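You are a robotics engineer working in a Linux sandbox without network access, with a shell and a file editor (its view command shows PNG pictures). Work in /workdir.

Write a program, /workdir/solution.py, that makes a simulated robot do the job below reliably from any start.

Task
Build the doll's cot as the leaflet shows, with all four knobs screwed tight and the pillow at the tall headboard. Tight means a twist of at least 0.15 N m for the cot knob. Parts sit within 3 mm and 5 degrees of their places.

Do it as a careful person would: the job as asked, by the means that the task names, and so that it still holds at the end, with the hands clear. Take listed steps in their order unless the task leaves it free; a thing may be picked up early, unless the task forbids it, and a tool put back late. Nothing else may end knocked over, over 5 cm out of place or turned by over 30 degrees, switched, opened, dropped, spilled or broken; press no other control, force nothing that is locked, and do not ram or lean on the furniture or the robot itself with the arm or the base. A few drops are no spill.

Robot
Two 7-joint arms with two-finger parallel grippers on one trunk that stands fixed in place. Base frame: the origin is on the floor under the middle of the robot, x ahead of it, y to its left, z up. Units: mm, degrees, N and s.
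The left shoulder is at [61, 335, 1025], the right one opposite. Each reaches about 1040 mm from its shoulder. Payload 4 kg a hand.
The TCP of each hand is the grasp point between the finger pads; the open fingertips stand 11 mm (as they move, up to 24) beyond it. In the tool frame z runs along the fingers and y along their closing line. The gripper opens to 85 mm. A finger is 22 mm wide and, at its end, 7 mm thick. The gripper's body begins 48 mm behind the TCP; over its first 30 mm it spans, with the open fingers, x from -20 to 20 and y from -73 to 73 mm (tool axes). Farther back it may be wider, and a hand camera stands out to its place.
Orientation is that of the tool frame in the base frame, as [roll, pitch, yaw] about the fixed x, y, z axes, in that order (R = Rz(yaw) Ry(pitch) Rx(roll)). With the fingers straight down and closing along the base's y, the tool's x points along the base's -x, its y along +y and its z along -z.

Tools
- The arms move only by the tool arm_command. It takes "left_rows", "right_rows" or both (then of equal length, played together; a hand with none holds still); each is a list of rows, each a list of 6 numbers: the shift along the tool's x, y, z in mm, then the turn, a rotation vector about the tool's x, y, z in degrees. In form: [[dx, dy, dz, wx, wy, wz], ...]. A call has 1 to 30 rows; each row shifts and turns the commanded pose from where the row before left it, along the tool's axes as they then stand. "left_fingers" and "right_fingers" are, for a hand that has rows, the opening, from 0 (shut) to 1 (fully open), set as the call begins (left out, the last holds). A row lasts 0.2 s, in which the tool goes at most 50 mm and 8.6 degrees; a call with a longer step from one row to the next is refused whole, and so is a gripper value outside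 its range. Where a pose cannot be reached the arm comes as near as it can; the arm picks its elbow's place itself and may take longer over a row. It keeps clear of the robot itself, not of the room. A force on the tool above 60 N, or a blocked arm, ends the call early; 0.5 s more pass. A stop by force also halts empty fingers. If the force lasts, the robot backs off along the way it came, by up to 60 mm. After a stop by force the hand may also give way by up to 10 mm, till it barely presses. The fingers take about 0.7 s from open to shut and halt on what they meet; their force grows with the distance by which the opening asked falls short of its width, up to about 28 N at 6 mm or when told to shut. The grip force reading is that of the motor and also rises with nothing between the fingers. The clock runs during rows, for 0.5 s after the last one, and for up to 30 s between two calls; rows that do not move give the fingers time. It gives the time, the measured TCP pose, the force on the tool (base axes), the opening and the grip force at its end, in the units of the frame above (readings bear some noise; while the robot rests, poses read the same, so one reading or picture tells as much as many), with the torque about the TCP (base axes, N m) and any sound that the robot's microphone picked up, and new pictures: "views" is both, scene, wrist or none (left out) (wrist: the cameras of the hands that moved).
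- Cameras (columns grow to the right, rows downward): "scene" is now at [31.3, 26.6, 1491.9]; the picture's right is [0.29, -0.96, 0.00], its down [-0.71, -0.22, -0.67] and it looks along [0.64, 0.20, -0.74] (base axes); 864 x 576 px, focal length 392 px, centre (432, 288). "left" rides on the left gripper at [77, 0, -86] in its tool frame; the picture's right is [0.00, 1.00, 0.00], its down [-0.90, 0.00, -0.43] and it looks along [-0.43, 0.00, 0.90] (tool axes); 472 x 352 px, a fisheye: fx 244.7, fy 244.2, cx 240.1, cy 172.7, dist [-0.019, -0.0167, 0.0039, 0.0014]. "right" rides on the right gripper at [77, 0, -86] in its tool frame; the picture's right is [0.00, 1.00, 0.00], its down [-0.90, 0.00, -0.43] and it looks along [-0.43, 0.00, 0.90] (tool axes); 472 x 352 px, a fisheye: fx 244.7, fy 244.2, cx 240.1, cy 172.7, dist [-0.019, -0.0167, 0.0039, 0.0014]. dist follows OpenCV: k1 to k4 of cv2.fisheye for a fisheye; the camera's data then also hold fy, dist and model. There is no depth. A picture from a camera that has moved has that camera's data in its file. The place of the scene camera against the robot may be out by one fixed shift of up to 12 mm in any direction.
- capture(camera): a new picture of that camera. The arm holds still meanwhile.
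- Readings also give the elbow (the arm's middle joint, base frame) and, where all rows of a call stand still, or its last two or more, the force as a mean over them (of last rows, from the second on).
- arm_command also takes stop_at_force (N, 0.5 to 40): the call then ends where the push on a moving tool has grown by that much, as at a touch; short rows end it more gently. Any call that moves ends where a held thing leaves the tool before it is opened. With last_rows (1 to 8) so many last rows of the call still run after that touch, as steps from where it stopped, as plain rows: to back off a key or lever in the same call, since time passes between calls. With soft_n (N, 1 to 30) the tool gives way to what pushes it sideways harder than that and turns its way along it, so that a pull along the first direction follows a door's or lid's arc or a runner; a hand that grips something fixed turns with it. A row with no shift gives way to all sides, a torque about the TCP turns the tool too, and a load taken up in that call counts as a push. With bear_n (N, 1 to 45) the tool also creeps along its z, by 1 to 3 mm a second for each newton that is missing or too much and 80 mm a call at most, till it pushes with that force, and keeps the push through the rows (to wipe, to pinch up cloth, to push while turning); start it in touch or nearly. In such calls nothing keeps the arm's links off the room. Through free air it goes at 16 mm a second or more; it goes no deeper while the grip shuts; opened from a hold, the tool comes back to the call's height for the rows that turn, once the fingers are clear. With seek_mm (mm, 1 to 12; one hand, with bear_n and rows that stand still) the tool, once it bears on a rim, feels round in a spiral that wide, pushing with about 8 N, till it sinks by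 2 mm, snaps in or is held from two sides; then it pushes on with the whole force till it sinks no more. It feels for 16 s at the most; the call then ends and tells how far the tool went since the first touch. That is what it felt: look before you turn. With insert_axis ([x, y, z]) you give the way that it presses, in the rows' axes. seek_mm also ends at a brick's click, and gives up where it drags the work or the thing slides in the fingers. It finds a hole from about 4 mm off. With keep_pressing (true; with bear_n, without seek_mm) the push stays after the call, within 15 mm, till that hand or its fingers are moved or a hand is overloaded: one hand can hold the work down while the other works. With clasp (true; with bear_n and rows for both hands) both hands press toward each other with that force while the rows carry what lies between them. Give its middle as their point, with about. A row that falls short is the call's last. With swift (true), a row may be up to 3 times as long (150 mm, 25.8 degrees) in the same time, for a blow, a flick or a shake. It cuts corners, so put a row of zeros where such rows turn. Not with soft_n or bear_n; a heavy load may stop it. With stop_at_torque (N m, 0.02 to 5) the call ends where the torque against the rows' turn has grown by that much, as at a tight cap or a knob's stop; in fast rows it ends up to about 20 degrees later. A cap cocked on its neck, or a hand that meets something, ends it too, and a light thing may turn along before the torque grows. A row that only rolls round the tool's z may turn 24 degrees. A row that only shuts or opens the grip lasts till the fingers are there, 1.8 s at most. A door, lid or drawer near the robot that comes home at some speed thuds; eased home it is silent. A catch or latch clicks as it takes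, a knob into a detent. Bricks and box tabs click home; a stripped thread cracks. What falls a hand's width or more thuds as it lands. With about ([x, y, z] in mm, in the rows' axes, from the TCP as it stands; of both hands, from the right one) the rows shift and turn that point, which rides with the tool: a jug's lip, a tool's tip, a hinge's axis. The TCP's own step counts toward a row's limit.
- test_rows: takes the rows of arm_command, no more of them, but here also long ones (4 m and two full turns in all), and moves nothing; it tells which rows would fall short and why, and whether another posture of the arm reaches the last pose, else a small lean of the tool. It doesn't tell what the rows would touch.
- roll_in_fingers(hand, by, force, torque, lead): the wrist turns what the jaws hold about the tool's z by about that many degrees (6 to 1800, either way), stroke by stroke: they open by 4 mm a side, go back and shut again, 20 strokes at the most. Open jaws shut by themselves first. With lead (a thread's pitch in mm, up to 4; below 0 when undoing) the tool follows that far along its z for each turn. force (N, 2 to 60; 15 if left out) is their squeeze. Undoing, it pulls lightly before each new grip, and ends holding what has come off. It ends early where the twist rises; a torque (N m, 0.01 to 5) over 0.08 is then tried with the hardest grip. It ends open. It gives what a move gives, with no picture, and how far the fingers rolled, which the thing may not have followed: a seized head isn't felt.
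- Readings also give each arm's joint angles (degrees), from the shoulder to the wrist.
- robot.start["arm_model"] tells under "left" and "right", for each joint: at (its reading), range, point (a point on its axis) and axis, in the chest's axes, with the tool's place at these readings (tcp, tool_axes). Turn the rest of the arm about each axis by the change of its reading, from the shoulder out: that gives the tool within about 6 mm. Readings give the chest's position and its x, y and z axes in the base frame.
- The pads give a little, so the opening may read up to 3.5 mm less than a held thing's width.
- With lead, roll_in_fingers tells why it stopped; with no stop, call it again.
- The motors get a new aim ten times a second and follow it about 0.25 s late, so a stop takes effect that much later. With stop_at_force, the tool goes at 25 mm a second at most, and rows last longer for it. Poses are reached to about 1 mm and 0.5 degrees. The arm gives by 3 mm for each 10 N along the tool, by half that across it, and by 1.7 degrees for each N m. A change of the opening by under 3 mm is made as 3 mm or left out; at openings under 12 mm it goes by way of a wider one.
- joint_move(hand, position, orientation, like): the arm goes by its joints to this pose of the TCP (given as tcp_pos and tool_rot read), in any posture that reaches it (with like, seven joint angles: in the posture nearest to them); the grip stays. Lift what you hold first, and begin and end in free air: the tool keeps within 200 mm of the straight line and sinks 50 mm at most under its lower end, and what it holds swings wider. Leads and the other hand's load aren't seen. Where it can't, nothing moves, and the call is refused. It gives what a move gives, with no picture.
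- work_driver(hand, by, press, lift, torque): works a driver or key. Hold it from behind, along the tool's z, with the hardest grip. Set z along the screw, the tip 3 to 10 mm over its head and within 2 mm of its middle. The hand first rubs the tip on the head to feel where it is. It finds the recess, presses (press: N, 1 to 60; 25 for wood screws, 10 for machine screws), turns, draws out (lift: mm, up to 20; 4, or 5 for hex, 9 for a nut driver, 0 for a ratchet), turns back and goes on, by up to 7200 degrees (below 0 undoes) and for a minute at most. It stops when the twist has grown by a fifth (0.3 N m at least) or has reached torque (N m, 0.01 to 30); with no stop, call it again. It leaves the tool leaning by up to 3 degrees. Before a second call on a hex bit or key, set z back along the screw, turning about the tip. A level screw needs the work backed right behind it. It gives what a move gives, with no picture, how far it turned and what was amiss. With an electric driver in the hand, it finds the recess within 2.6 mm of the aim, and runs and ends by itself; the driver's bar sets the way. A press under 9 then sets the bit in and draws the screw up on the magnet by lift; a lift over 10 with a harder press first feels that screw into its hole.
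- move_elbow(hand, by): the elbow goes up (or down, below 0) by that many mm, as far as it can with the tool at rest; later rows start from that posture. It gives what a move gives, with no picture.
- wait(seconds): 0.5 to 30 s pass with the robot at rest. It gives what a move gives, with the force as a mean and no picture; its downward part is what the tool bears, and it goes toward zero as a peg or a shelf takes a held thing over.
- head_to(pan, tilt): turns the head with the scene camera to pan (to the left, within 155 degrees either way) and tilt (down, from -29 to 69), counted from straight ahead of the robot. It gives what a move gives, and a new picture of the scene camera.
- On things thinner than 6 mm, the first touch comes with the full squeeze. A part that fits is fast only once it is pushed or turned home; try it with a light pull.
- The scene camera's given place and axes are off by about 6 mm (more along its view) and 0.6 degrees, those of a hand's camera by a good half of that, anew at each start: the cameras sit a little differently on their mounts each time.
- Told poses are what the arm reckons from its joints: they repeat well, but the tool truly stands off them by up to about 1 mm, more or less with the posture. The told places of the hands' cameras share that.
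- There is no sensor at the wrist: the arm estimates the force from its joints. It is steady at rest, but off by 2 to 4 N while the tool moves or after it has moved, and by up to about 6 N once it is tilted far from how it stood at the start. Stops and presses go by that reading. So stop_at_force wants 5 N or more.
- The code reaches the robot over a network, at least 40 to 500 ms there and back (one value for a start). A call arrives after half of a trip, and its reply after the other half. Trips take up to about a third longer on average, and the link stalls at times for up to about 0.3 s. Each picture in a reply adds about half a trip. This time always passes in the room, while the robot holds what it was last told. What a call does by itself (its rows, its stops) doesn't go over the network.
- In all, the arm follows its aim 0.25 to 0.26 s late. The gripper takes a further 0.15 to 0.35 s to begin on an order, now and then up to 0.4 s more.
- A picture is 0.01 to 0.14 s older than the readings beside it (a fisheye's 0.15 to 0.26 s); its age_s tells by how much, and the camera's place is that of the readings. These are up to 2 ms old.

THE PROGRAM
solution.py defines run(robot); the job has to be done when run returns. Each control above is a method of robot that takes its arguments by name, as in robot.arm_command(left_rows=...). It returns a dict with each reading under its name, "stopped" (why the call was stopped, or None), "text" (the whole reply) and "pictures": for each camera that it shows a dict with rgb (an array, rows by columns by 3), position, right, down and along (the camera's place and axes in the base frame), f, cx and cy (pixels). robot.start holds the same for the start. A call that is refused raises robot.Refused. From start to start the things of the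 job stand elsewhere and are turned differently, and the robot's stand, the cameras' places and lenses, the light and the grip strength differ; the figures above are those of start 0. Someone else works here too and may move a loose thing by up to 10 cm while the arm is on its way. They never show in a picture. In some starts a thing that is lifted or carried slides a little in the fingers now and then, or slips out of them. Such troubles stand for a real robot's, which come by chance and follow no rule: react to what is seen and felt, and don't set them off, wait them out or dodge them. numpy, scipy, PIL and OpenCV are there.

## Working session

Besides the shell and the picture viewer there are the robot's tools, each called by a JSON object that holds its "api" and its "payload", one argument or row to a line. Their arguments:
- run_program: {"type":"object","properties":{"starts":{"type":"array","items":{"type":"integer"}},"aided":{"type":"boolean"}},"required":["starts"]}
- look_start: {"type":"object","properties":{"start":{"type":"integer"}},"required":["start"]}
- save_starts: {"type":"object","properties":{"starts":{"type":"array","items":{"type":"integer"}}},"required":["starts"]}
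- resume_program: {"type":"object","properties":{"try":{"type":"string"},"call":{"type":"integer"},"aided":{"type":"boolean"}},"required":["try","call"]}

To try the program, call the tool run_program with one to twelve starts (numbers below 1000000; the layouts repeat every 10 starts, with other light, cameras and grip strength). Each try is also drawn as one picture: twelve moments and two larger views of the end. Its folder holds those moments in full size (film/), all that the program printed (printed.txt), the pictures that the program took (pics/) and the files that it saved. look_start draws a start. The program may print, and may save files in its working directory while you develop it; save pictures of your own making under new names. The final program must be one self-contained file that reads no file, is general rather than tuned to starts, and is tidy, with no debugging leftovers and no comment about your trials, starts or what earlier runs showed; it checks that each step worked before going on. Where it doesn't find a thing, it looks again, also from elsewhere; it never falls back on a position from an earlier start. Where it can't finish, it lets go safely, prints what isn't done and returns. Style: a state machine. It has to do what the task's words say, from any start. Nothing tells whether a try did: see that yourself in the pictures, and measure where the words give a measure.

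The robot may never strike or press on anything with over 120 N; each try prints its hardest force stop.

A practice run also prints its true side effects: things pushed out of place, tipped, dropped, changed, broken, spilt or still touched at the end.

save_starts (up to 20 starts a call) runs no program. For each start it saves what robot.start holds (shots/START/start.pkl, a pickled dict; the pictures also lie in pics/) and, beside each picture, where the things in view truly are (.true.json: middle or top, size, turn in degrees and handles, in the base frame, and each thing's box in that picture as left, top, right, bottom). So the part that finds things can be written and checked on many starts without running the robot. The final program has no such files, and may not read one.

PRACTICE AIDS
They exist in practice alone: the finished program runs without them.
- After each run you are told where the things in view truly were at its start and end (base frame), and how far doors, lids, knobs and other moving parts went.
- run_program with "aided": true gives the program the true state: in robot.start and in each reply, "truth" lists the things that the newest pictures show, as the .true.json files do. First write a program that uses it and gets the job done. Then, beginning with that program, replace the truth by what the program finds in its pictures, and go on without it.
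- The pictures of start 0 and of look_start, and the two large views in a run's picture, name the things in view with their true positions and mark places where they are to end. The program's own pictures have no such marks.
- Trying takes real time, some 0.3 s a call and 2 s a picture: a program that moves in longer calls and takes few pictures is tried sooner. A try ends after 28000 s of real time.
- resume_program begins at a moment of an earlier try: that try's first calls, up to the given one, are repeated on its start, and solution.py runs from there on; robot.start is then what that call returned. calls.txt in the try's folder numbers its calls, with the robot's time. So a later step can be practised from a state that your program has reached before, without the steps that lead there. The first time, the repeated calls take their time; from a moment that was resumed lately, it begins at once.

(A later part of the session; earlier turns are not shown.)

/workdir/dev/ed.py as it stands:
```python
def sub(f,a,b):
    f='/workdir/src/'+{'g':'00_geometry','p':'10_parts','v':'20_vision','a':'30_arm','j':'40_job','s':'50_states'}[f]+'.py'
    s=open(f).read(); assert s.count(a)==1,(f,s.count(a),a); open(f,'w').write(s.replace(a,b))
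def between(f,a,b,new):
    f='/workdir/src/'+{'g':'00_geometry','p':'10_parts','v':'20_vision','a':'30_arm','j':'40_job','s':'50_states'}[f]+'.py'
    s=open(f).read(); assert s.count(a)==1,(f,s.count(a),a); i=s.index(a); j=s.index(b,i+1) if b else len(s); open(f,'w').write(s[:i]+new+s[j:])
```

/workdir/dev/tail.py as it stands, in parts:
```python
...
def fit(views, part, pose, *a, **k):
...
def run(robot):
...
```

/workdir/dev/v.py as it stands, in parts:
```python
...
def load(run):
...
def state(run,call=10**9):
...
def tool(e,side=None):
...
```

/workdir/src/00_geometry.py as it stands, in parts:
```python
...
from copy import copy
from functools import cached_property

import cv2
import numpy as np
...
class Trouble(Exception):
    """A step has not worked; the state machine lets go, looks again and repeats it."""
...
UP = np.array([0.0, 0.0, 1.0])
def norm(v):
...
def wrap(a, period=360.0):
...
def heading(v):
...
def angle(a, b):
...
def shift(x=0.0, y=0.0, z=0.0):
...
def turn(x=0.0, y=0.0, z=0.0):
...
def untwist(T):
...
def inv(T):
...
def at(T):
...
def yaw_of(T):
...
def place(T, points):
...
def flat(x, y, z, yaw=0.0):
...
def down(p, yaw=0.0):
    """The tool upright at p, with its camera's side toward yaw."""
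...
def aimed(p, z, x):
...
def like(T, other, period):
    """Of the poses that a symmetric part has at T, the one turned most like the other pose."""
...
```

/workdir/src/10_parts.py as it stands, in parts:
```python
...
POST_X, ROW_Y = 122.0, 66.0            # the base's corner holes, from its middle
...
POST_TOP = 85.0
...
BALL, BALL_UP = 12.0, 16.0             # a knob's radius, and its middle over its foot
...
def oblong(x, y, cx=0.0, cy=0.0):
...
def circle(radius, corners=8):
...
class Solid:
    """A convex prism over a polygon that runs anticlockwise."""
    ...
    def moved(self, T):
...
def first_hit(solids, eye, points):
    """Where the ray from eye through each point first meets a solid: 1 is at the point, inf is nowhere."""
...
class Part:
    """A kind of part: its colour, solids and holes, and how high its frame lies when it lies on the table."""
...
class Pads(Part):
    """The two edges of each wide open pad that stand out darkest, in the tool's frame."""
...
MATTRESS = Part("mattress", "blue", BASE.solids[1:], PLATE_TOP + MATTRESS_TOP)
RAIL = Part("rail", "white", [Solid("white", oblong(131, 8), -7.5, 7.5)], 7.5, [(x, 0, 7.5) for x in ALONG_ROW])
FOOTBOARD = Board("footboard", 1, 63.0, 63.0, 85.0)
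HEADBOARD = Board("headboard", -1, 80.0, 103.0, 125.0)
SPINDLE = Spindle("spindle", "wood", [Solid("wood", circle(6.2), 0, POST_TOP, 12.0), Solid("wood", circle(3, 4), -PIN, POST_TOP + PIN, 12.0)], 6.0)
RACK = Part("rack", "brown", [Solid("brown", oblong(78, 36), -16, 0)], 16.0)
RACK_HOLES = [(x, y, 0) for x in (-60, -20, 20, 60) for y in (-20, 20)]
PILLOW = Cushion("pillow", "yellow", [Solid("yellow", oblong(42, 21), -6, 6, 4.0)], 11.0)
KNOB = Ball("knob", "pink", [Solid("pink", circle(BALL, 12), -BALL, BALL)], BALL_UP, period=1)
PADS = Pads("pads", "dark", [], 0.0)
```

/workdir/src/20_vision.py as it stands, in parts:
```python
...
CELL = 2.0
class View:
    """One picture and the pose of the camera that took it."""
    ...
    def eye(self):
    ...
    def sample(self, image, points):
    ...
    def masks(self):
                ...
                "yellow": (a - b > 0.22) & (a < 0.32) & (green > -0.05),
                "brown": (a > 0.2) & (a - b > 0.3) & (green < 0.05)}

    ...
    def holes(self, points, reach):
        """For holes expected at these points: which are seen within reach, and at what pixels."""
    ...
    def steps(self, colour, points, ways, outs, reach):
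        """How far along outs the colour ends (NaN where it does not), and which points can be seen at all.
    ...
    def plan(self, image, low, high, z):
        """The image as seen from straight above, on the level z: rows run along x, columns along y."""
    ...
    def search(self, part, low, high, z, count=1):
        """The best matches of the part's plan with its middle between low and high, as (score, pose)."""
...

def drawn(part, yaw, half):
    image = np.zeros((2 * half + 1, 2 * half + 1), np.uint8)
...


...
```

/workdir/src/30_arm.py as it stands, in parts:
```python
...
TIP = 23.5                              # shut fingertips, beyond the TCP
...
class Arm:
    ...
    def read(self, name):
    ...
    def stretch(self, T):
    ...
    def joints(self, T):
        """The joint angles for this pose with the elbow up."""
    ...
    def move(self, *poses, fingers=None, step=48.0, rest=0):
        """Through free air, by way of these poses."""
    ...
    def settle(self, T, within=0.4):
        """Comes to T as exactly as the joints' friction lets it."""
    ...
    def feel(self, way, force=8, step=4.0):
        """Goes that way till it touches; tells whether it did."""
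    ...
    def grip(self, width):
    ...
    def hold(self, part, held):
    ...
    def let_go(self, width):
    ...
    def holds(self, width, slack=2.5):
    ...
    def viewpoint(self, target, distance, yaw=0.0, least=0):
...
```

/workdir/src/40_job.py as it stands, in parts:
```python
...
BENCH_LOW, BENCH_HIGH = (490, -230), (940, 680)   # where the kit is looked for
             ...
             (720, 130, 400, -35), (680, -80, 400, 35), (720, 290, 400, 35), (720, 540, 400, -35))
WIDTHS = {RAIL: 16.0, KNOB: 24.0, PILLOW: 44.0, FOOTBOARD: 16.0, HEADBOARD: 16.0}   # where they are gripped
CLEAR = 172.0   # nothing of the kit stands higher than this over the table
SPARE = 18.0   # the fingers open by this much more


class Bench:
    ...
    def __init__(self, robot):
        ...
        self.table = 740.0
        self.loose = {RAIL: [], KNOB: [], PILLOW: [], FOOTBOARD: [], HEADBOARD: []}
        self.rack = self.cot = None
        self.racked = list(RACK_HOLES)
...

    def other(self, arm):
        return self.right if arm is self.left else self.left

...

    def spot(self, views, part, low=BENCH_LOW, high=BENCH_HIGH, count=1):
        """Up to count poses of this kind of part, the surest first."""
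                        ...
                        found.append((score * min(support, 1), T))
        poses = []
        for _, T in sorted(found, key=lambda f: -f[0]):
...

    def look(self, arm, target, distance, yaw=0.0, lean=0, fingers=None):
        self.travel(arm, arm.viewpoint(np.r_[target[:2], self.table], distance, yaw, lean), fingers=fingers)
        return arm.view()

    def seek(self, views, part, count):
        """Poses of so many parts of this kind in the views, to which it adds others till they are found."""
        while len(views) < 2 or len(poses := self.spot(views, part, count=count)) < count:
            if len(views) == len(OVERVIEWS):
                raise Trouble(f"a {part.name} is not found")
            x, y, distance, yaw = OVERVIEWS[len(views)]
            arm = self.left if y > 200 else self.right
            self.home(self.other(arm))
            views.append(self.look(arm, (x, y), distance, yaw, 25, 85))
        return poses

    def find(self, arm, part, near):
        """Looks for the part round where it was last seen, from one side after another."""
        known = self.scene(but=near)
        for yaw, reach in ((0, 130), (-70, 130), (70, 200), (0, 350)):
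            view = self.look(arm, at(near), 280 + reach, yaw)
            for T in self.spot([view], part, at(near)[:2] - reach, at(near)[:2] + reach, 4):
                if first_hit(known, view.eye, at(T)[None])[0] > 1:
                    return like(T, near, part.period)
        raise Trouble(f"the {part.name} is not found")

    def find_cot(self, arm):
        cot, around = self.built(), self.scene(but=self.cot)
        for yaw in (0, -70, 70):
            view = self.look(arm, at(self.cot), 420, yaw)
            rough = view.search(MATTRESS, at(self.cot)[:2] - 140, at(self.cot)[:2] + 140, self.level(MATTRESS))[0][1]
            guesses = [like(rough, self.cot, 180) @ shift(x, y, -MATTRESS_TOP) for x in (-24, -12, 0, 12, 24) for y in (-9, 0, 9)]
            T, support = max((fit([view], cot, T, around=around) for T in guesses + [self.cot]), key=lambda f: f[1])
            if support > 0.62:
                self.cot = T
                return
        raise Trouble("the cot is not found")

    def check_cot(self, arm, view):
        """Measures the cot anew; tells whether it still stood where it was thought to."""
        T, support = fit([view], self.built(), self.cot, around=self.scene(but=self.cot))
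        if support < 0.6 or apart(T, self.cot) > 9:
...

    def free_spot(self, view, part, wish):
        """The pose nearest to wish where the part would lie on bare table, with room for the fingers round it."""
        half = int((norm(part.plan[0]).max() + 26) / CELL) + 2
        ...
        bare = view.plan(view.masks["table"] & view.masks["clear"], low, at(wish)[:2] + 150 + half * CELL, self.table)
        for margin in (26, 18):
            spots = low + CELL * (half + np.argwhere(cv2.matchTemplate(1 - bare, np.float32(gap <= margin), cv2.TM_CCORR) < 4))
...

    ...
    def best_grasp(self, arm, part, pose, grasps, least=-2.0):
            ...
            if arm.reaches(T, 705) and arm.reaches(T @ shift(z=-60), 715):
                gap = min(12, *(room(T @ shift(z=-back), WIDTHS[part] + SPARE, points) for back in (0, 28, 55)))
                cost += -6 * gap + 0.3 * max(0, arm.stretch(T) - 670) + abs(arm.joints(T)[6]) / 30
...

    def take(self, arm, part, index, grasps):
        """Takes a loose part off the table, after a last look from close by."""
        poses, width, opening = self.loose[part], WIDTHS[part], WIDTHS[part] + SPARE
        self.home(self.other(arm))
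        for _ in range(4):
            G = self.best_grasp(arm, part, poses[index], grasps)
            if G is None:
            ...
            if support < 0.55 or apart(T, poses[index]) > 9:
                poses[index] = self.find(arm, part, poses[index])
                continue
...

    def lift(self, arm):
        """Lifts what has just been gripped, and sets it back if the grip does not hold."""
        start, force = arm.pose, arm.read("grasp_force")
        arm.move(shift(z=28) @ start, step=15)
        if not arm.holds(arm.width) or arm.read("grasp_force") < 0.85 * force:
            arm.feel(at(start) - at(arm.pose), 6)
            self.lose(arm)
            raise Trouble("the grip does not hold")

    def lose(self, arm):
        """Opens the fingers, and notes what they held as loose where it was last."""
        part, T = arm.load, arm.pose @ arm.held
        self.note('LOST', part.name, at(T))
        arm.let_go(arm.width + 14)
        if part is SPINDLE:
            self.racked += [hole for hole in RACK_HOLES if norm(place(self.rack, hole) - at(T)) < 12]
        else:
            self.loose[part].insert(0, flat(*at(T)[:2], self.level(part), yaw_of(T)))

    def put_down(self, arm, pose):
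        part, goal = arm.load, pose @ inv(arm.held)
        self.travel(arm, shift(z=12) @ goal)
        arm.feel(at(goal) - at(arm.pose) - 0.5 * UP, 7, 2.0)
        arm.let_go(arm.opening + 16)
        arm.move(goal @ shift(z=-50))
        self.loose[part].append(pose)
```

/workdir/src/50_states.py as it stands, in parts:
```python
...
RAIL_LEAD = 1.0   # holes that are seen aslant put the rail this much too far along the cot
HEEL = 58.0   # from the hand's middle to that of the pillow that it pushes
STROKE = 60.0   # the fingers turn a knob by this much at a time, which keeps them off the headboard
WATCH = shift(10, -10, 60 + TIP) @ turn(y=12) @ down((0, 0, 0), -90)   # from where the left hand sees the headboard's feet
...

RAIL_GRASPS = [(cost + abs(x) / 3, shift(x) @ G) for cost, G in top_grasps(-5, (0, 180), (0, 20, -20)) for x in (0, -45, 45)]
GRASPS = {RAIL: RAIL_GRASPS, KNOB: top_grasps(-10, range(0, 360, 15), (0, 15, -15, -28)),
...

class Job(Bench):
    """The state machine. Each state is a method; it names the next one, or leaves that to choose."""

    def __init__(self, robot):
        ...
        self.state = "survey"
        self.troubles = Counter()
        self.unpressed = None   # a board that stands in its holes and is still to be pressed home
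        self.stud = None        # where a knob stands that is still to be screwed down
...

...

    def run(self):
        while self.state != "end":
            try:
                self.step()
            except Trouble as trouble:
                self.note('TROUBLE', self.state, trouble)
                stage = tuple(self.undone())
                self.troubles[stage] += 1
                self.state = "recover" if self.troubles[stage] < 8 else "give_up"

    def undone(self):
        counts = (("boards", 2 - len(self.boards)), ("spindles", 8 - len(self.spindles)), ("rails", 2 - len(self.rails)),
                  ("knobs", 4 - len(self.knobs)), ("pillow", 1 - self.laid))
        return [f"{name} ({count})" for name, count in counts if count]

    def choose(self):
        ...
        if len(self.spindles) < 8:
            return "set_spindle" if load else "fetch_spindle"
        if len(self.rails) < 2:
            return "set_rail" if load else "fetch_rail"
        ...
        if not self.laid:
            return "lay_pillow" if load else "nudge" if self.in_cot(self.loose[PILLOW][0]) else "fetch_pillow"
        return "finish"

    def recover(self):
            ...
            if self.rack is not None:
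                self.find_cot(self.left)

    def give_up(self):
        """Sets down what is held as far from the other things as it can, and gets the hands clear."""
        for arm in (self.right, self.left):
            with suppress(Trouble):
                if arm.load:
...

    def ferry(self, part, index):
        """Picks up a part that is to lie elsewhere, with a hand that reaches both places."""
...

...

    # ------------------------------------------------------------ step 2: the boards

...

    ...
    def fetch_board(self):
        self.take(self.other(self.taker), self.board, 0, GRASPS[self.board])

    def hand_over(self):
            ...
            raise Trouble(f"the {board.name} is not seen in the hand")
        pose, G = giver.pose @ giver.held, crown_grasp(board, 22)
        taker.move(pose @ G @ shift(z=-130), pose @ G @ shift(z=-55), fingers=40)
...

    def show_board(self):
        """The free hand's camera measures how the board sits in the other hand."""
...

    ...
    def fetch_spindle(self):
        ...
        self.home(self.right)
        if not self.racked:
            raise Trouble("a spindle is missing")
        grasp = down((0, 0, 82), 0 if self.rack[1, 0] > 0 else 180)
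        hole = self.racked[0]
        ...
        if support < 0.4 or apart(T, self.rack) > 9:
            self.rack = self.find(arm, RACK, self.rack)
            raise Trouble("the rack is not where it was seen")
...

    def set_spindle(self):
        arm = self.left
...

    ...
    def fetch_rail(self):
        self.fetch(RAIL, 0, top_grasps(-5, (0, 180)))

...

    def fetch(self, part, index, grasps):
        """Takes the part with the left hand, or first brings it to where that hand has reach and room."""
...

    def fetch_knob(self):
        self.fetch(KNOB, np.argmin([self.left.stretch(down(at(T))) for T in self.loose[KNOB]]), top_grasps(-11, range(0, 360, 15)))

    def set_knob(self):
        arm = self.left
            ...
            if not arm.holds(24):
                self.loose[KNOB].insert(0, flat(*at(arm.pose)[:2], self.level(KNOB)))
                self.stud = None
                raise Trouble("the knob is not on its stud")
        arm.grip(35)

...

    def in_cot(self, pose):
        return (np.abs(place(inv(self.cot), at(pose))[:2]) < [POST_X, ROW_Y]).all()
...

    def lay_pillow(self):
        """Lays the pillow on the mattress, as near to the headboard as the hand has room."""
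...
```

```bash
cd /workdir/dev; cat > /tmp/e.py <<'E'
exec(open('ed.py').read())
# parts
sub('p','RACK = Part("rack"','FALLEN = Part("fallen spindle", "wood", [Solid("wood", oblong(POST_TOP / 2, 5.5), -3, 3), Solid("wood", oblong(51, 2.5), -1.5, 1.5)], 6.0)\nRACK = Part("rack"')
sub('p','PADS = Pads(','COLLAR = Solid("pink", circle(8, 12), -BALL_UP, 0)\nPADS = Pads(')
# vision
sub('v','''                "brown": (a > 0.2)''','''                "wood": (a - b > 0.24) & (a > 0.15) & (b < -0.03) & (green > -0.25),
                "brown": (a > 0.2)''')
sub('v','''def drawn(part, yaw, half):''','''def knob_axis(views, middle, around):
    """The way that a knob's crown points, from where its collar stands out of the ball in the pictures."""
    poses = [flat(*middle, yaw) @ turn(x=-tilt) for tilt in (0, 75, 132, 180) for yaw in range(0, 360, 6 if tilt % 180 else 360)]
    scores = np.zeros(len(poses))
    for view in views:
        ring = np.vstack([circle(radius, 60) for radius in np.arange(BALL + 1, BALL + 7)])
        ring = place(aimed(middle, view.eye - middle, (1, 0.3, 0.2)), np.c_[ring, np.zeros(len(ring))])
        pink = (2 * view.sample(view.masks["pink"], ring) - 1) * view.sample(view.masks["clear"], ring)
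        pink *= first_hit(around, view.eye, ring) > 1
        scores += [pink @ np.isfinite(first_hit([COLLAR.moved(T)], view.eye, ring)) for T in poses]
    return poses[scores.argmax()][:3, 2]


def drawn(part, yaw, half):''')
# bench
sub('j','WIDTHS = {RAIL: 16.0, KNOB: 24.0, PILLOW: 44.0, FOOTBOARD: 16.0, HEADBOARD: 16.0}   # where they are gripped\n',
 'WIDTHS = {RAIL: (16, 28), KNOB: (24, 40), PILLOW: (44, 62), FALLEN: (11, 42),   # where it is gripped, and of the open fingers\n          FOOTBOARD: (16, 34), HEADBOARD: (16, 34)}\n')
sub('j','SPARE = 18.0   # the fingers open by this much more\n','')
sub('j','''        self.loose = {RAIL: [], KNOB: [], PILLOW: [], FOOTBOARD: [], HEADBOARD: []}
''','''        self.loose = {part: [] for part in WIDTHS}
        self.lost = None       # the kind of part that has just left the fingers
        self.dropped = set()   # all kinds that ever have
''')
sub('j','''    def other(self, arm):''','''    def nearer(self, point):
        return self.left if point[1] > 100 else self.right

    def other(self, arm):''')
between('j','    def spot(self, views','        poses = []','''    def spot(self, views, part, low=BENCH_LOW, high=BENCH_HIGH, count=1, ground=0.0):
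        """Up to count poses of this kind of part, the surest first; ground is how high over the table it rests."""
        found = []
        for view in views:
            for score, T in view.search(part, low, high, self.level(part) + ground, count + 1):
                if score > 0.45:
                    T, support = fit([view], part, T)
                    if support > 0.45:
                        found.append((score * min(support, 1), T))
''')
between('j','    def look(self, arm','    def find_cot','''    def look(self, arm, target, distance, yaw=0.0, lean=0, fingers=None):
        self.home(self.other(arm))
        self.travel(arm, arm.viewpoint(np.r_[target[:2], self.table], distance, yaw, lean), fingers=fingers)
        return arm.view()

    def overview(self, x, y, distance, yaw):
        return self.look(self.left if y > 200 else self.right, (x, y), distance, yaw, 25, 85)

    def seek(self, views, part, count):
        """Poses of so many parts of this kind in the views, to which it adds others till they are found."""
        while len(views) < 2 or len(poses := self.spot(views, part, count=count)) < count:
            if len(views) == len(OVERVIEWS):
                raise Trouble(f"a {part.name} is not found")
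            views.append(self.overview(*OVERVIEWS[len(views)]))
        return poses

    def find(self, part, near):
        """Looks for the part round where it was last seen, from one side after another, and then all over the table."""
        known, middle = self.scene(but=near), at(near)[:2]
        close = ((self.look(self.nearer(middle), middle, 280 + reach, yaw, fingers=85), reach)
                 for yaw, reach in ((0, 130), (-70, 130), (70, 200), (0, 350)))
        for view, reach in chain(close, ((self.overview(*stand), 500) for stand in OVERVIEWS)):
            for ground in (0.0, MATTRESS.height):
                for T in self.spot([view], part, middle - reach, middle + reach, 4, ground):
                    if first_hit(known, view.eye, at(T)[None])[0] > 1 and self.in_cot(T) == (ground > 0):
                        return like(T, near, part.period)
        raise Trouble(f"the {part.name} is not found")

    def in_cot(self, pose):
        return (np.abs(place(inv(self.cot), at(pose))[:2]) < [POST_X, ROW_Y]).all()

    def lies_tipped(self, part, index):
        """Looks at a rail or a knob from three sides. A tipped knob's pose gets its x along the axis that would right it."""
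        pose = self.loose[part][index] = self.find(part, self.loose[part][index])
        views = [self.look(self.nearer(at(pose)), at(pose)[:2] + aside, 300) for aside in circle(100, 3)]
        around = self.scene(but=pose)
        if part is RAIL:
            return max(view.holes(place(pose, RAIL.holes), 4)[0].sum() for view in views) < 3
        middle = at(fit(views, KNOB, pose, (0, 1, 2), around)[0])
        axis = knob_axis(views, middle, around)
        self.note('knob axis', middle, axis)
        self.loose[part][index] = flat(*middle, heading(axis) - 90)
        return axis[2] < 0.9

''')
sub('g','from functools import cached_property\n','from functools import cached_property\nfrom itertools import chain\n')
sub('j','''    def free_spot(self, view, part, wish):
        """The pose nearest to wish where the part would lie on bare table, with room for the fingers round it."""''','''    def free_spot(self, view, part, pose, wish):
        """The pose nearest to wish where the part, now at pose, would lie on bare table with room for the fingers round it."""''')
sub('j','''        for margin in (26, 18):''','''        own = place(pose, np.c_[part.plan[0] + 8 * np.sign(part.plan[0]), np.zeros(len(part.plan[0]))])
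        cv2.fillPoly(bare, [np.int32((own[:, :2] - low)[:, ::-1] / CELL)], 1)
        for margin in (26, 18):''')
sub('j','WIDTHS[part] + SPARE, points)','WIDTHS[part][1], points)')
between('j','        poses, width, opening = self.loose[part]','            G = self.best_grasp','''        poses, (width, opening) = self.loose[part], WIDTHS[part]
        for _ in range(4):
            self.home(self.other(arm))
''')
sub('j','poses[index] = self.find(arm, part, poses[index])','poses[index] = self.find(part, poses[index])')
between('j','    def lift(self, arm):',None,'''    def lift(self, arm):
        """Lifts what has just been gripped, gently at first, and sets it back if the grip gives way."""
        start, force = arm.pose, arm.read("grasp_force")
        for T, step in ((shift(z=28) @ start, 15), (self.raised(arm, start), 48)):
            arm.move(T, step=step)
            if not arm.holds(arm.width) or arm.read("grasp_force") < 0.85 * force:
                if abs(arm.opening - arm.width) < 2.5:
                    arm.move(shift(z=14) @ start)
                    arm.feel(at(start) - at(arm.pose), 6)
                self.lose(arm)
                raise Trouble("the grip does not hold")

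    def lose(self, arm):
        """Opens the fingers, and notes what they held as loose where it was last."""
        part, T = arm.load, arm.pose @ arm.held
        self.note('LOST', part.name, at(T))
        arm.let_go(arm.width + 14)
        if part is SPINDLE:
            self.racked += [hole for hole in RACK_HOLES if norm(place(self.rack, hole) - at(T)) < 7]
        else:
            self.loose[part].append(flat(*at(T)[:2], self.level(part), yaw_of(T)))
            self.dropped.add(part)
            self.lost = part

    def put_down(self, arm, pose):
        part, goal = arm.load, pose @ inv(arm.held)
        tipping = pose[2, 2] < 0.9
        self.travel(arm, shift(z=12) @ goal)
        arm.feel(at(goal) - at(arm.pose) - (0.5 + 6 * tipping) * UP, 7, 2.0)
        arm.let_go(arm.opening + (8 if tipping else 16))
        arm.move(arm.pose @ shift(z=-50))
        self.loose[part].append(flat(*at(pose), yaw_of(pose)))
''')
# states
sub('s','STROKE = 60.0','TIP_OVER = 62.0   # a part that lies tipped is turned back by this much at a time\nSTROKE = 60.0')
between('s','RAIL_GRASPS = [','\n\nclass Job','''def spread(grasps, places):
    return [(cost + abs(x) / 3, shift(x) @ G) for cost, G in grasps for x in places]


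# How each part may be gripped: only to move it, to build it in, and to turn it back when it lies tipped.
GRASPS = {RAIL: spread(top_grasps(-5, (0, 180), (0, 20, -20)), (0, -45, 45, -90, 90)),
          KNOB: top_grasps(-10, range(0, 360, 15), (0, 15, -15, -28)), PILLOW: top_grasps(-7, (0, 180), (0, 15, -15)),
          FALLEN: [(cost + abs(skew), turn(z=skew) @ G) for skew in (0, 30, -30)
                   for cost, G in spread(top_grasps(-4.5, (0, 180), (0, 15, -15, -30, -45, -55)), (0, -25, 25))]}
BUILDING = {RAIL: top_grasps(-5, (0, 180)), KNOB: top_grasps(-11, range(0, 360, 15)), PILLOW: top_grasps(-7, (0, 180), (7,)),
            FOOTBOARD: leg_grasps(), HEADBOARD: leg_grasps(),
            FALLEN: [(cost, turn(z=end) @ shift(-18) @ G) for cost, G in top_grasps(-4.5, (0,), (0, 15, -15)) for end in (0, 180)]}
RIGHTING = {RAIL: top_grasps(-3, (0, 180)), KNOB: [(abs(skew), turn(z=skew) @ G) for skew in (0, 15, -15) for _, G in top_grasps(-6, (90,))]}
''')
sub('s','''        self.troubles = Counter()
''','''        self.troubles, self.steps = Counter(), Counter()
''')
between('s','    def run(self):','    def undone','''    def run(self):
        while self.state != "end":
            stage = tuple(self.undone())
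            self.steps[stage] += 1
            if self.troubles[stage] >= 8 or self.steps[stage] > 120:
                self.state = "give_up"
            try:
                self.step()
            except Trouble as trouble:
                self.note('TROUBLE', self.state, trouble)
                self.troubles[stage] += 1
                self.state = "recover"

''')
sub('s','''            return "set_spindle" if load else "fetch_spindle"
''','''            return "stand_spindle" if load is FALLEN else "set_spindle" if load else "fetch_spindle" if self.racked else "fetch_fallen"
''')
sub('s','"nudge" if self.in_cot(self.loose[PILLOW][0]) else','"nudge" if self.lined_up(self.loose[PILLOW][0]) else')
sub('s','''                self.find_cot(self.left)

''','''                self.find_cot(self.left)
            if self.lost:
                self.loose[self.lost][-1] = self.find(self.lost, self.loose[self.lost][-1])
                self.lost = None

''')
sub('s','''        self.home(self.other(arm))
        shots =''','''        shots =''')
between('s','    def ferry(self, part, index):','    # ------------------------------------------------------------ step 2','''    def siding(self):
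        """A free place beyond the rack."""
        return flat(self.rack[0, 3] - 70, self.rack[1, 3] + 235, 0, -90)

    def ferry(self, part, index):
        """Picks up a part that is to lie elsewhere, with a hand that reaches both places."""
        arm = self.right if part is not RAIL and self.best_grasp(self.right, part, self.loose[part][index], GRASPS[part]) is not None else self.left
        self.carry(arm, part, index, GRASPS[part], self.siding() if part is RAIL else flat(560, 10, 0))

    def carry(self, arm, part, index, grasps, wish):
        self.parking = self.free_spot(self.look(arm, at(wish) + [30, 0, 0], 380, 0, 15, 85), part, self.loose[part][index], wish)
        self.take(arm, part, index, grasps)

    def fetch(self, arm, part, index):
        """Takes the part with that hand, or first brings it to where the hand has reach and room, or turns it upright."""
        tipped = part in self.dropped and part in RIGHTING and self.lies_tipped(part, index)
        grasps = RIGHTING[part] if tipped else BUILDING[part]
        if self.best_grasp(arm, part, self.loose[part][index], grasps, 3) is None:
            self.ferry(part, index)
        elif tipped:
            self.carry(arm, part, index, grasps, self.siding())
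            self.parking = self.parking @ turn(x=TIP_OVER)
        else:
            self.take(arm, part, index, grasps)

    def park(self):
        arm = self.left if self.left.load else self.right
        options = [self.parking @ turn(z=a) for a in np.arange(0, 360 if self.parking[2, 2] > 0.9 else 1, max(arm.load.period, 15))]
        self.put_down(arm, min(options, key=lambda T: abs(arm.joints(T @ inv(arm.held))[6]) / 3 + arm.stretch(T @ inv(arm.held))))
        self.parking = None

''')
sub('s','self.take(self.other(self.taker), self.board, 0, GRASPS[self.board])','self.take(self.other(self.taker), self.board, 0, BUILDING[self.board])')
between('s','        pose, G = giver.pose @ giver.held, crown_grasp','    def show_board','''        self.receive(taker, board, giver.pose @ giver.held, crown_grasp(board, 22), 8, 130)

    def receive(self, taker, part, pose, G, width, distance):
        """The taker comes from that distance and grips, at G, the part that the other hand holds at pose."""
        giver, goal = self.other(taker), pose @ G
        taker.move(goal @ shift(z=-distance), goal @ shift(z=-55), fingers=40)
        taker.settle(goal @ shift(z=-55), 0.8)
        if taker.feel(at(goal) - at(taker.pose), 9):
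            raise Trouble(f"the {taker.side} hand met the {part.name}")
        taker.grip(0)
        if not taker.holds(width):
            raise Trouble(f"the {taker.side} hand has not got the {part.name}")
        taker.hold(part, inv(G))
        giver.let_go(36)
        giver.move(giver.pose @ shift(z=-60))

''')
sub('s','''        if not self.racked:
            raise Trouble("a spindle is missing")
        grasp = down((0, 0, 82), 0''','''        grasp = down((0, 0, NECK), 0''')
sub('s','self.rack = self.find(arm, RACK, self.rack)','self.rack = self.find(RACK, self.rack)')
sub('s','HEEL = 58.0','NECK = 82.0   # a spindle is gripped this high\nHEEL = 58.0')
sub('s','''    def set_spindle(self):''','''    def fetch_fallen(self):
        """Takes a spindle that is missing from the rack from wherever it has rolled to."""
        if not self.loose[FALLEN]:
            self.loose[FALLEN].append(self.find(FALLEN, self.cot.copy()))
        self.fetch(self.right, FALLEN, 0)

    def stand_spindle(self):
        """The right hand holds the fallen spindle upright, and the left takes it from above."""
        giver = self.right
        held = like(giver.held, np.eye(4), 180) @ shift(-POST_TOP / 2) @ turn(y=90)
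        self.travel(giver, flat(600, 170, self.table + 205, 43) @ inv(held))
        self.receive(self.left, SPINDLE, giver.pose @ held, down((0, 0, NECK)), 11.7, 75)
        self.home(giver)

    def set_spindle(self):''')
sub('s','self.fetch(RAIL, 0, top_grasps(-5, (0, 180)))','self.fetch(self.left, RAIL, 0)')
between('s','    def fetch(self, part, index, grasps):','    def set_knob','''    def fetch_knob(self):
        self.fetch(self.left, KNOB, np.argmin([self.left.stretch(down(at(T))) for T in self.loose[KNOB]]))

''')
sub('s','''                self.loose[KNOB].insert(0, flat(*at(arm.pose)[:2], self.level(KNOB)))
                self.stud = None
''','''                arm.hold(KNOB, shift(z=TIP - 6))
                self.lose(arm)
                self.stud = None
''')
between('s','    def in_cot(self, pose):','    def lay_pillow','''    def lined_up(self, pillow):
        """Whether the pillow lies across the mattress so that a push brings it to its place."""
        x, y, _, _, _, yaw = untwist(inv(self.cot) @ pillow)
        return self.in_cot(pillow) and (x < -45 or x < 0 and abs(y) < 6 and abs(wrap(yaw - 90, 180)) < 8)

    def fetch_pillow(self):
        self.fetch(self.left, PILLOW, 0)

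''')
E
python /tmp/e.py; cd ..; cat > dev/t52.py <<'E'
exec(open('/workdir/dev/v.py').read())
exec(open('/workdir/dev/t46.py').read().split("\n",1)[1].split("if __name__")[0]) if False else None
class J(Job):
    def __init__(s,st):
        class R: start={}
        Job.__init__(s,R); d=dict(st); l,r=d.pop('arms'); s.left.__dict__.update(l); s.right.__dict__.update(r); s.__dict__.update(d); s.loose.setdefault(FALLEN,[])
    def note(s,*a): print(*a)
def views(run,calls):
    L=load(run); st=state(run)
    return J(st),[View(L[n][3],tool(L[n])@st['arms'][0 if L[n][2]=='left' else 1]['mount']) for n in calls]
if __name__=='__main__':
    import time
    job,vs=views('042_start40',(251,255,257,259,262,264))
    for v in vs:
        t=time.time(); known=job.scene()
        print([(g,*at(T).round()[:2].tolist(),round(yaw_of(T)),bool(first_hit(known,v.eye,at(T)[None])[0]>1 and job.in_cot(T)==(g>0))) for g in (0,48) for T in job.spot([v],FALLEN,np.array([120,-235]),np.array([1120,765]),4,g)],round(time.time()-t,1))
    job,vs=views('043_start40',(480,484,486,488,491,493))
    job.loose[KNOB]=[]; known=job.scene()
    for v in vs:
        print([(g,*at(T).round()[:2].tolist(),bool(first_hit(known,v.eye,at(T)[None])[0]>1 and job.in_cot(T)==(g>0))) for g in (0,48) for T in job.spot([v],KNOB,np.array([120,-235]),np.array([1120,765]),4,g)])
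    for p,k in (((615,-52,753),(1,2,3)),((613,121,753),(1,2,3)),((598,240,801),(0,4,5))):
        T,s=fit([vs[i] for i in k],KNOB,flat(*p),(0,1,2),known); a=knob_axis([vs[i] for i in k],at(T),known); print(at(T),s,angle(a,UP),heading(a))
E
grep "view<look" runs/043_start40/trace.txt | cut -d' ' -f1 | tail -6 | tr '\n' ' '; python dev/t52.py
```

```text
480 484 486 488 491 493 [(0, 914.0, 246.0, 82, True), (0, 560.0, 137.0, 98, False), (0, 779.0, 239.0, 112, True), (0, 803.0, 319.0, 61, True), (48, 884.0, 261.0, 82, False), (48, 780.0, 318.0, 60, False), (48, 732.0, 276.0, 39, False), (48, 564.0, 160.0, 97, True)] 0.4
[(0, 914.0, 244.0, 83, True), (0, 624.0, 685.0, 91, False), (0, 782.0, 241.0, 109, True), (0, 803.0, 315.0, 60, True), (48, 623.0, 605.0, 90, False), (48, 765.0, 211.0, 108, False), (48, 886.0, 211.0, 82, False), (48, 781.0, 269.0, 60, False)] 0.4
[(0, 914.0, 244.0, 82, True), (0, 782.0, 241.0, 109, True), (0, 804.0, 319.0, 61, True), (0, 751.0, 270.0, 39, True), (48, 761.0, 212.0, 107, False), (48, 878.0, 218.0, 82, False), (48, 777.0, 267.0, 60, False), (48, 739.0, 234.0, 37, False)] 0.4
[] 0.3
[(0, 913.0, 245.0, 82, True), (0, 556.0, 134.0, 95, False), (0, 779.0, 239.0, 111, True), (0, 801.0, 316.0, 60, True), (48, 562.0, 154.0, 94, True), (48, 874.0, 259.0, 83, False), (48, 772.0, 313.0, 59, False), (48, 755.0, 259.0, 110, False)] 0.4
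[(0, 743.0, 263.0, 42, True)] 0.3
[(0, 615.0, -48.0, True), (0, 596.0, 234.0, False), (0, 627.0, 91.0, False), (48, 613.0, -6.0, False), (48, 596.0, 248.0, True), (48, 617.0, 120.0, False)]
[(0, 616.0, -51.0, True), (0, 594.0, 283.0, False), (0, 615.0, 118.0, True), (0, 613.0, 204.0, False), (48, 597.0, 244.0, True), (48, 616.0, 95.0, False), (48, 616.0, -57.0, False), (48, 630.0, 173.0, False)]
[(0, 614.0, -54.0, True), (0, 589.0, 287.0, False), (0, 614.0, 119.0, True), (0, 628.0, 204.0, False), (48, 597.0, 244.0, True), (48, 619.0, 102.0, False), (48, 617.0, -47.0, False), (48, 629.0, 173.0, False)]
[(0, 614.0, 117.0, True), (0, 616.0, -52.0, True), (0, 599.0, 296.0, False), (0, 632.0, 240.0, False), (48, 609.0, 86.0, False), (48, 609.0, -60.0, False), (48, 625.0, 193.0, False), (48, 597.0, 242.0, False)]
[(0, 596.0, 228.0, False), (0, 617.0, 67.0, False), (0, 642.0, 66.0, False), (48, 595.0, 248.0, True), (48, 616.0, 107.0, False)]
[(0, 594.0, 213.0, False), (48, 595.0, 248.0, True)]
[615.53 -51.88 757.48] 0.9238095238095239 132.0 66.0
[614.41 119.21 754.2 ] 0.9047619047619048 75.0 -132.00000000000003
[595.68 249.26 807.94] 0.8476190476190476 0.0 0.0
```

```bash
cd /workdir && ls && wc -l src/* && cat build.sh && cat dev/tail.py
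```

```text
__pycache__
build.sh
dev
old
pics
runs
shots
solution.py
src
start0
  115 src/00_geometry.py
  174 src/10_parts.py
  218 src/20_vision.py
  189 src/30_arm.py
  288 src/40_job.py
  594 src/50_states.py
 1578 total
#!/bin/bash
# build.sh [experiment-file]: dev build with logging
cd /workdir
cat src/*.py dev/tail.py > solution.py
if [ -n "$1" ]; then cat "$1" >> solution.py; else printf 'def dev_run(job):\n    job.run()\n' >> solution.py; fi
python -m py_compile solution.py && echo built


# ================================================================ dev harness
import pickle, sys, traceback, time
np.set_printoptions(precision=2, suppress=True, linewidth=200)
LOG, DEV = [], dict(n=0, truth=[])
_call = Link.call
def where_from():
    f, names = sys._getframe(2), []
    while f and len(names) < 7:
        if f.f_code.co_name not in ('rows', 'run', '<listcomp>', '<module>', 'dev_run'): names.append(f.f_code.co_name)
        if f.f_code.co_name == 'run': break
        f = f.f_back
    return '<'.join(names)
def dev_call(self, name, **a):
    DEV['n'] += 1
    r = _call(self, name, **a)
    src = where_from()
    if r.get('truth') is not None and r.get('pictures'): DEV['truth'] = r['truth']
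    q = self.readings
    with open('trace.txt', 'a') as f:
        side = a.get('hand') or a.get('camera') or ('left' if 'left_rows' in a else 'right')
        s = side if side != 'scene' else 'left'
        opts = {k: v for k, v in a.items() if not k.endswith('_rows') and k not in ('hand', 'position', 'orientation', 'like', 'camera')}
        extra = {k: v for k, v in r.items() if not k.startswith(('stopped', 'left j', 'right j', 'left_', 'right_', 'chest', 'head', 'text', 'truth', 'pictures')) and k != 't'}
        print(DEV['n'], q['t'], side[0], name[:5], src, opts or '', 'p', q[s + '_tcp_pos'], 'r', q[s + '_tool_rot'], 'F', q[s + '_force'], 'M', q[s + '_torque'], 'op', q[s + '_opening'], q[s + '_grasp_force'],
              'j', [round(j) for j in q[s + '_joint angles']], r.get('stopped') or '', extra or '', file=f)
        if r.get('pictures') and r.get('truth'):
            print('     truth', ' '.join(f"{t['name'][4:8]}({t['centre'][0]:.0f},{t['centre'][1]:.0f},{t['centre'][2]:.0f})@{t.get('yaw')}/{t.get('tilt')}" for t in r['truth'] if t['name'].startswith('cot')), file=f)
    for cam, pic in (r.get('pictures') or {}).items():
        with open('log.pkl', 'ab') as f:
            pickle.dump((DEV['n'], src, cam, dict(pic), {k: v for k, v in q.items() if k not in ('pictures', 'arm_model')}, r.get('truth')), f)
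    return r
Link.call = dev_call
def note(self, *a):
    if (DEV.get('loud') and not ({'slid','in hand'} & {x for x in a if isinstance(x,str)})) or a[0] in ('TROUBLE', 'LOST'): print(f"[{DEV['n']} {self.link.readings['t']}]", *[str(x)[:150] for x in a])
    with open('trace.txt', 'a') as f: print('  ##', *a, file=f)
    if a[0] == 'LOST': self.link.call('capture', camera='scene')
Job.note = note
class P(pickle.Pickler):
    def persistent_id(self, o): return [k for k, v in globals().items() if v is o][0] if isinstance(o, Part) else None
class U(pickle.Unpickler):
    def persistent_load(self, k): return globals()[k]
_step = Job.step
def dev_step(self):
    if DEV.get('until') and DEV['until'](): snapshot(self); self.state = 'end'; return
    if self.state != 'choose': snapshot(self); self.note('==', self.state)
    return _step(self)
Job.step = dev_step
_fit = fit
def fit(views, part, pose, *a, **k):
    T, s = _fit(views, part, pose, *a, **k)
    with open('trace.txt', 'a') as f: print(f'     fit {part.name} s={s:.2f} at {at(T)} yaw {yaw_of(T):.2f} d {untwist(inv(pose) @ T)}', file=f)
    return T, s
def snapshot(job):
    d = {k: v for k, v in job.__dict__.items() if k not in ('link', 'left', 'right')}
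    d['arms'] = [{k: v for k, v in a.__dict__.items() if k != 'link'} for a in (job.left, job.right)]
    with open('states.pkl', 'ab') as f: P(f).dump((DEV['n'], d))
def restore(job, run, call):
    f = open(f'/workdir/runs/{run}/states.pkl', 'rb'); best = None
    while True:
        try: n, d = U(f).load()
        except EOFError: break
        if n <= call or best is None: best = (n, d)
    print('restored state of call', best[0])
    d = best[1]; l, r = d.pop('arms'); job.left.__dict__.update(l); job.right.__dict__.update(r); job.__dict__.update(d)
    DEV['n'] = call
def run(robot):
    job = Job(robot)
    try:
        dev_run(job)
    except Exception:
        traceback.print_exc(file=sys.stdout)
    with suppress(Exception): snapshot(job)
    print('END', job.undone())
def resume(job, *runs):
    t, best = job.link.readings['t'], []
    for run in runs:
        for line in open(f'/workdir/runs/{run}/trace.txt'):
            w = line.split()
            if w and w[0].isdigit() and abs(float(w[1]) - t) < 30:
                p = eval(line[line.index(' p [') + 3:line.index(' r [')])
                best.append((norm(np.subtract(p, job.link.readings[('left' if w[2] != 'r' else 'right') + '_tcp_pos'])) + abs(float(w[1]) - t) / 2, run, int(w[0])))
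    miss, run, n = min(best)
    restore(job, run, n); job.troubles.clear(); print(run, n, job.state, round(miss, 2))
def until(job, test):
    DEV['until'] = test
    job.run()
```

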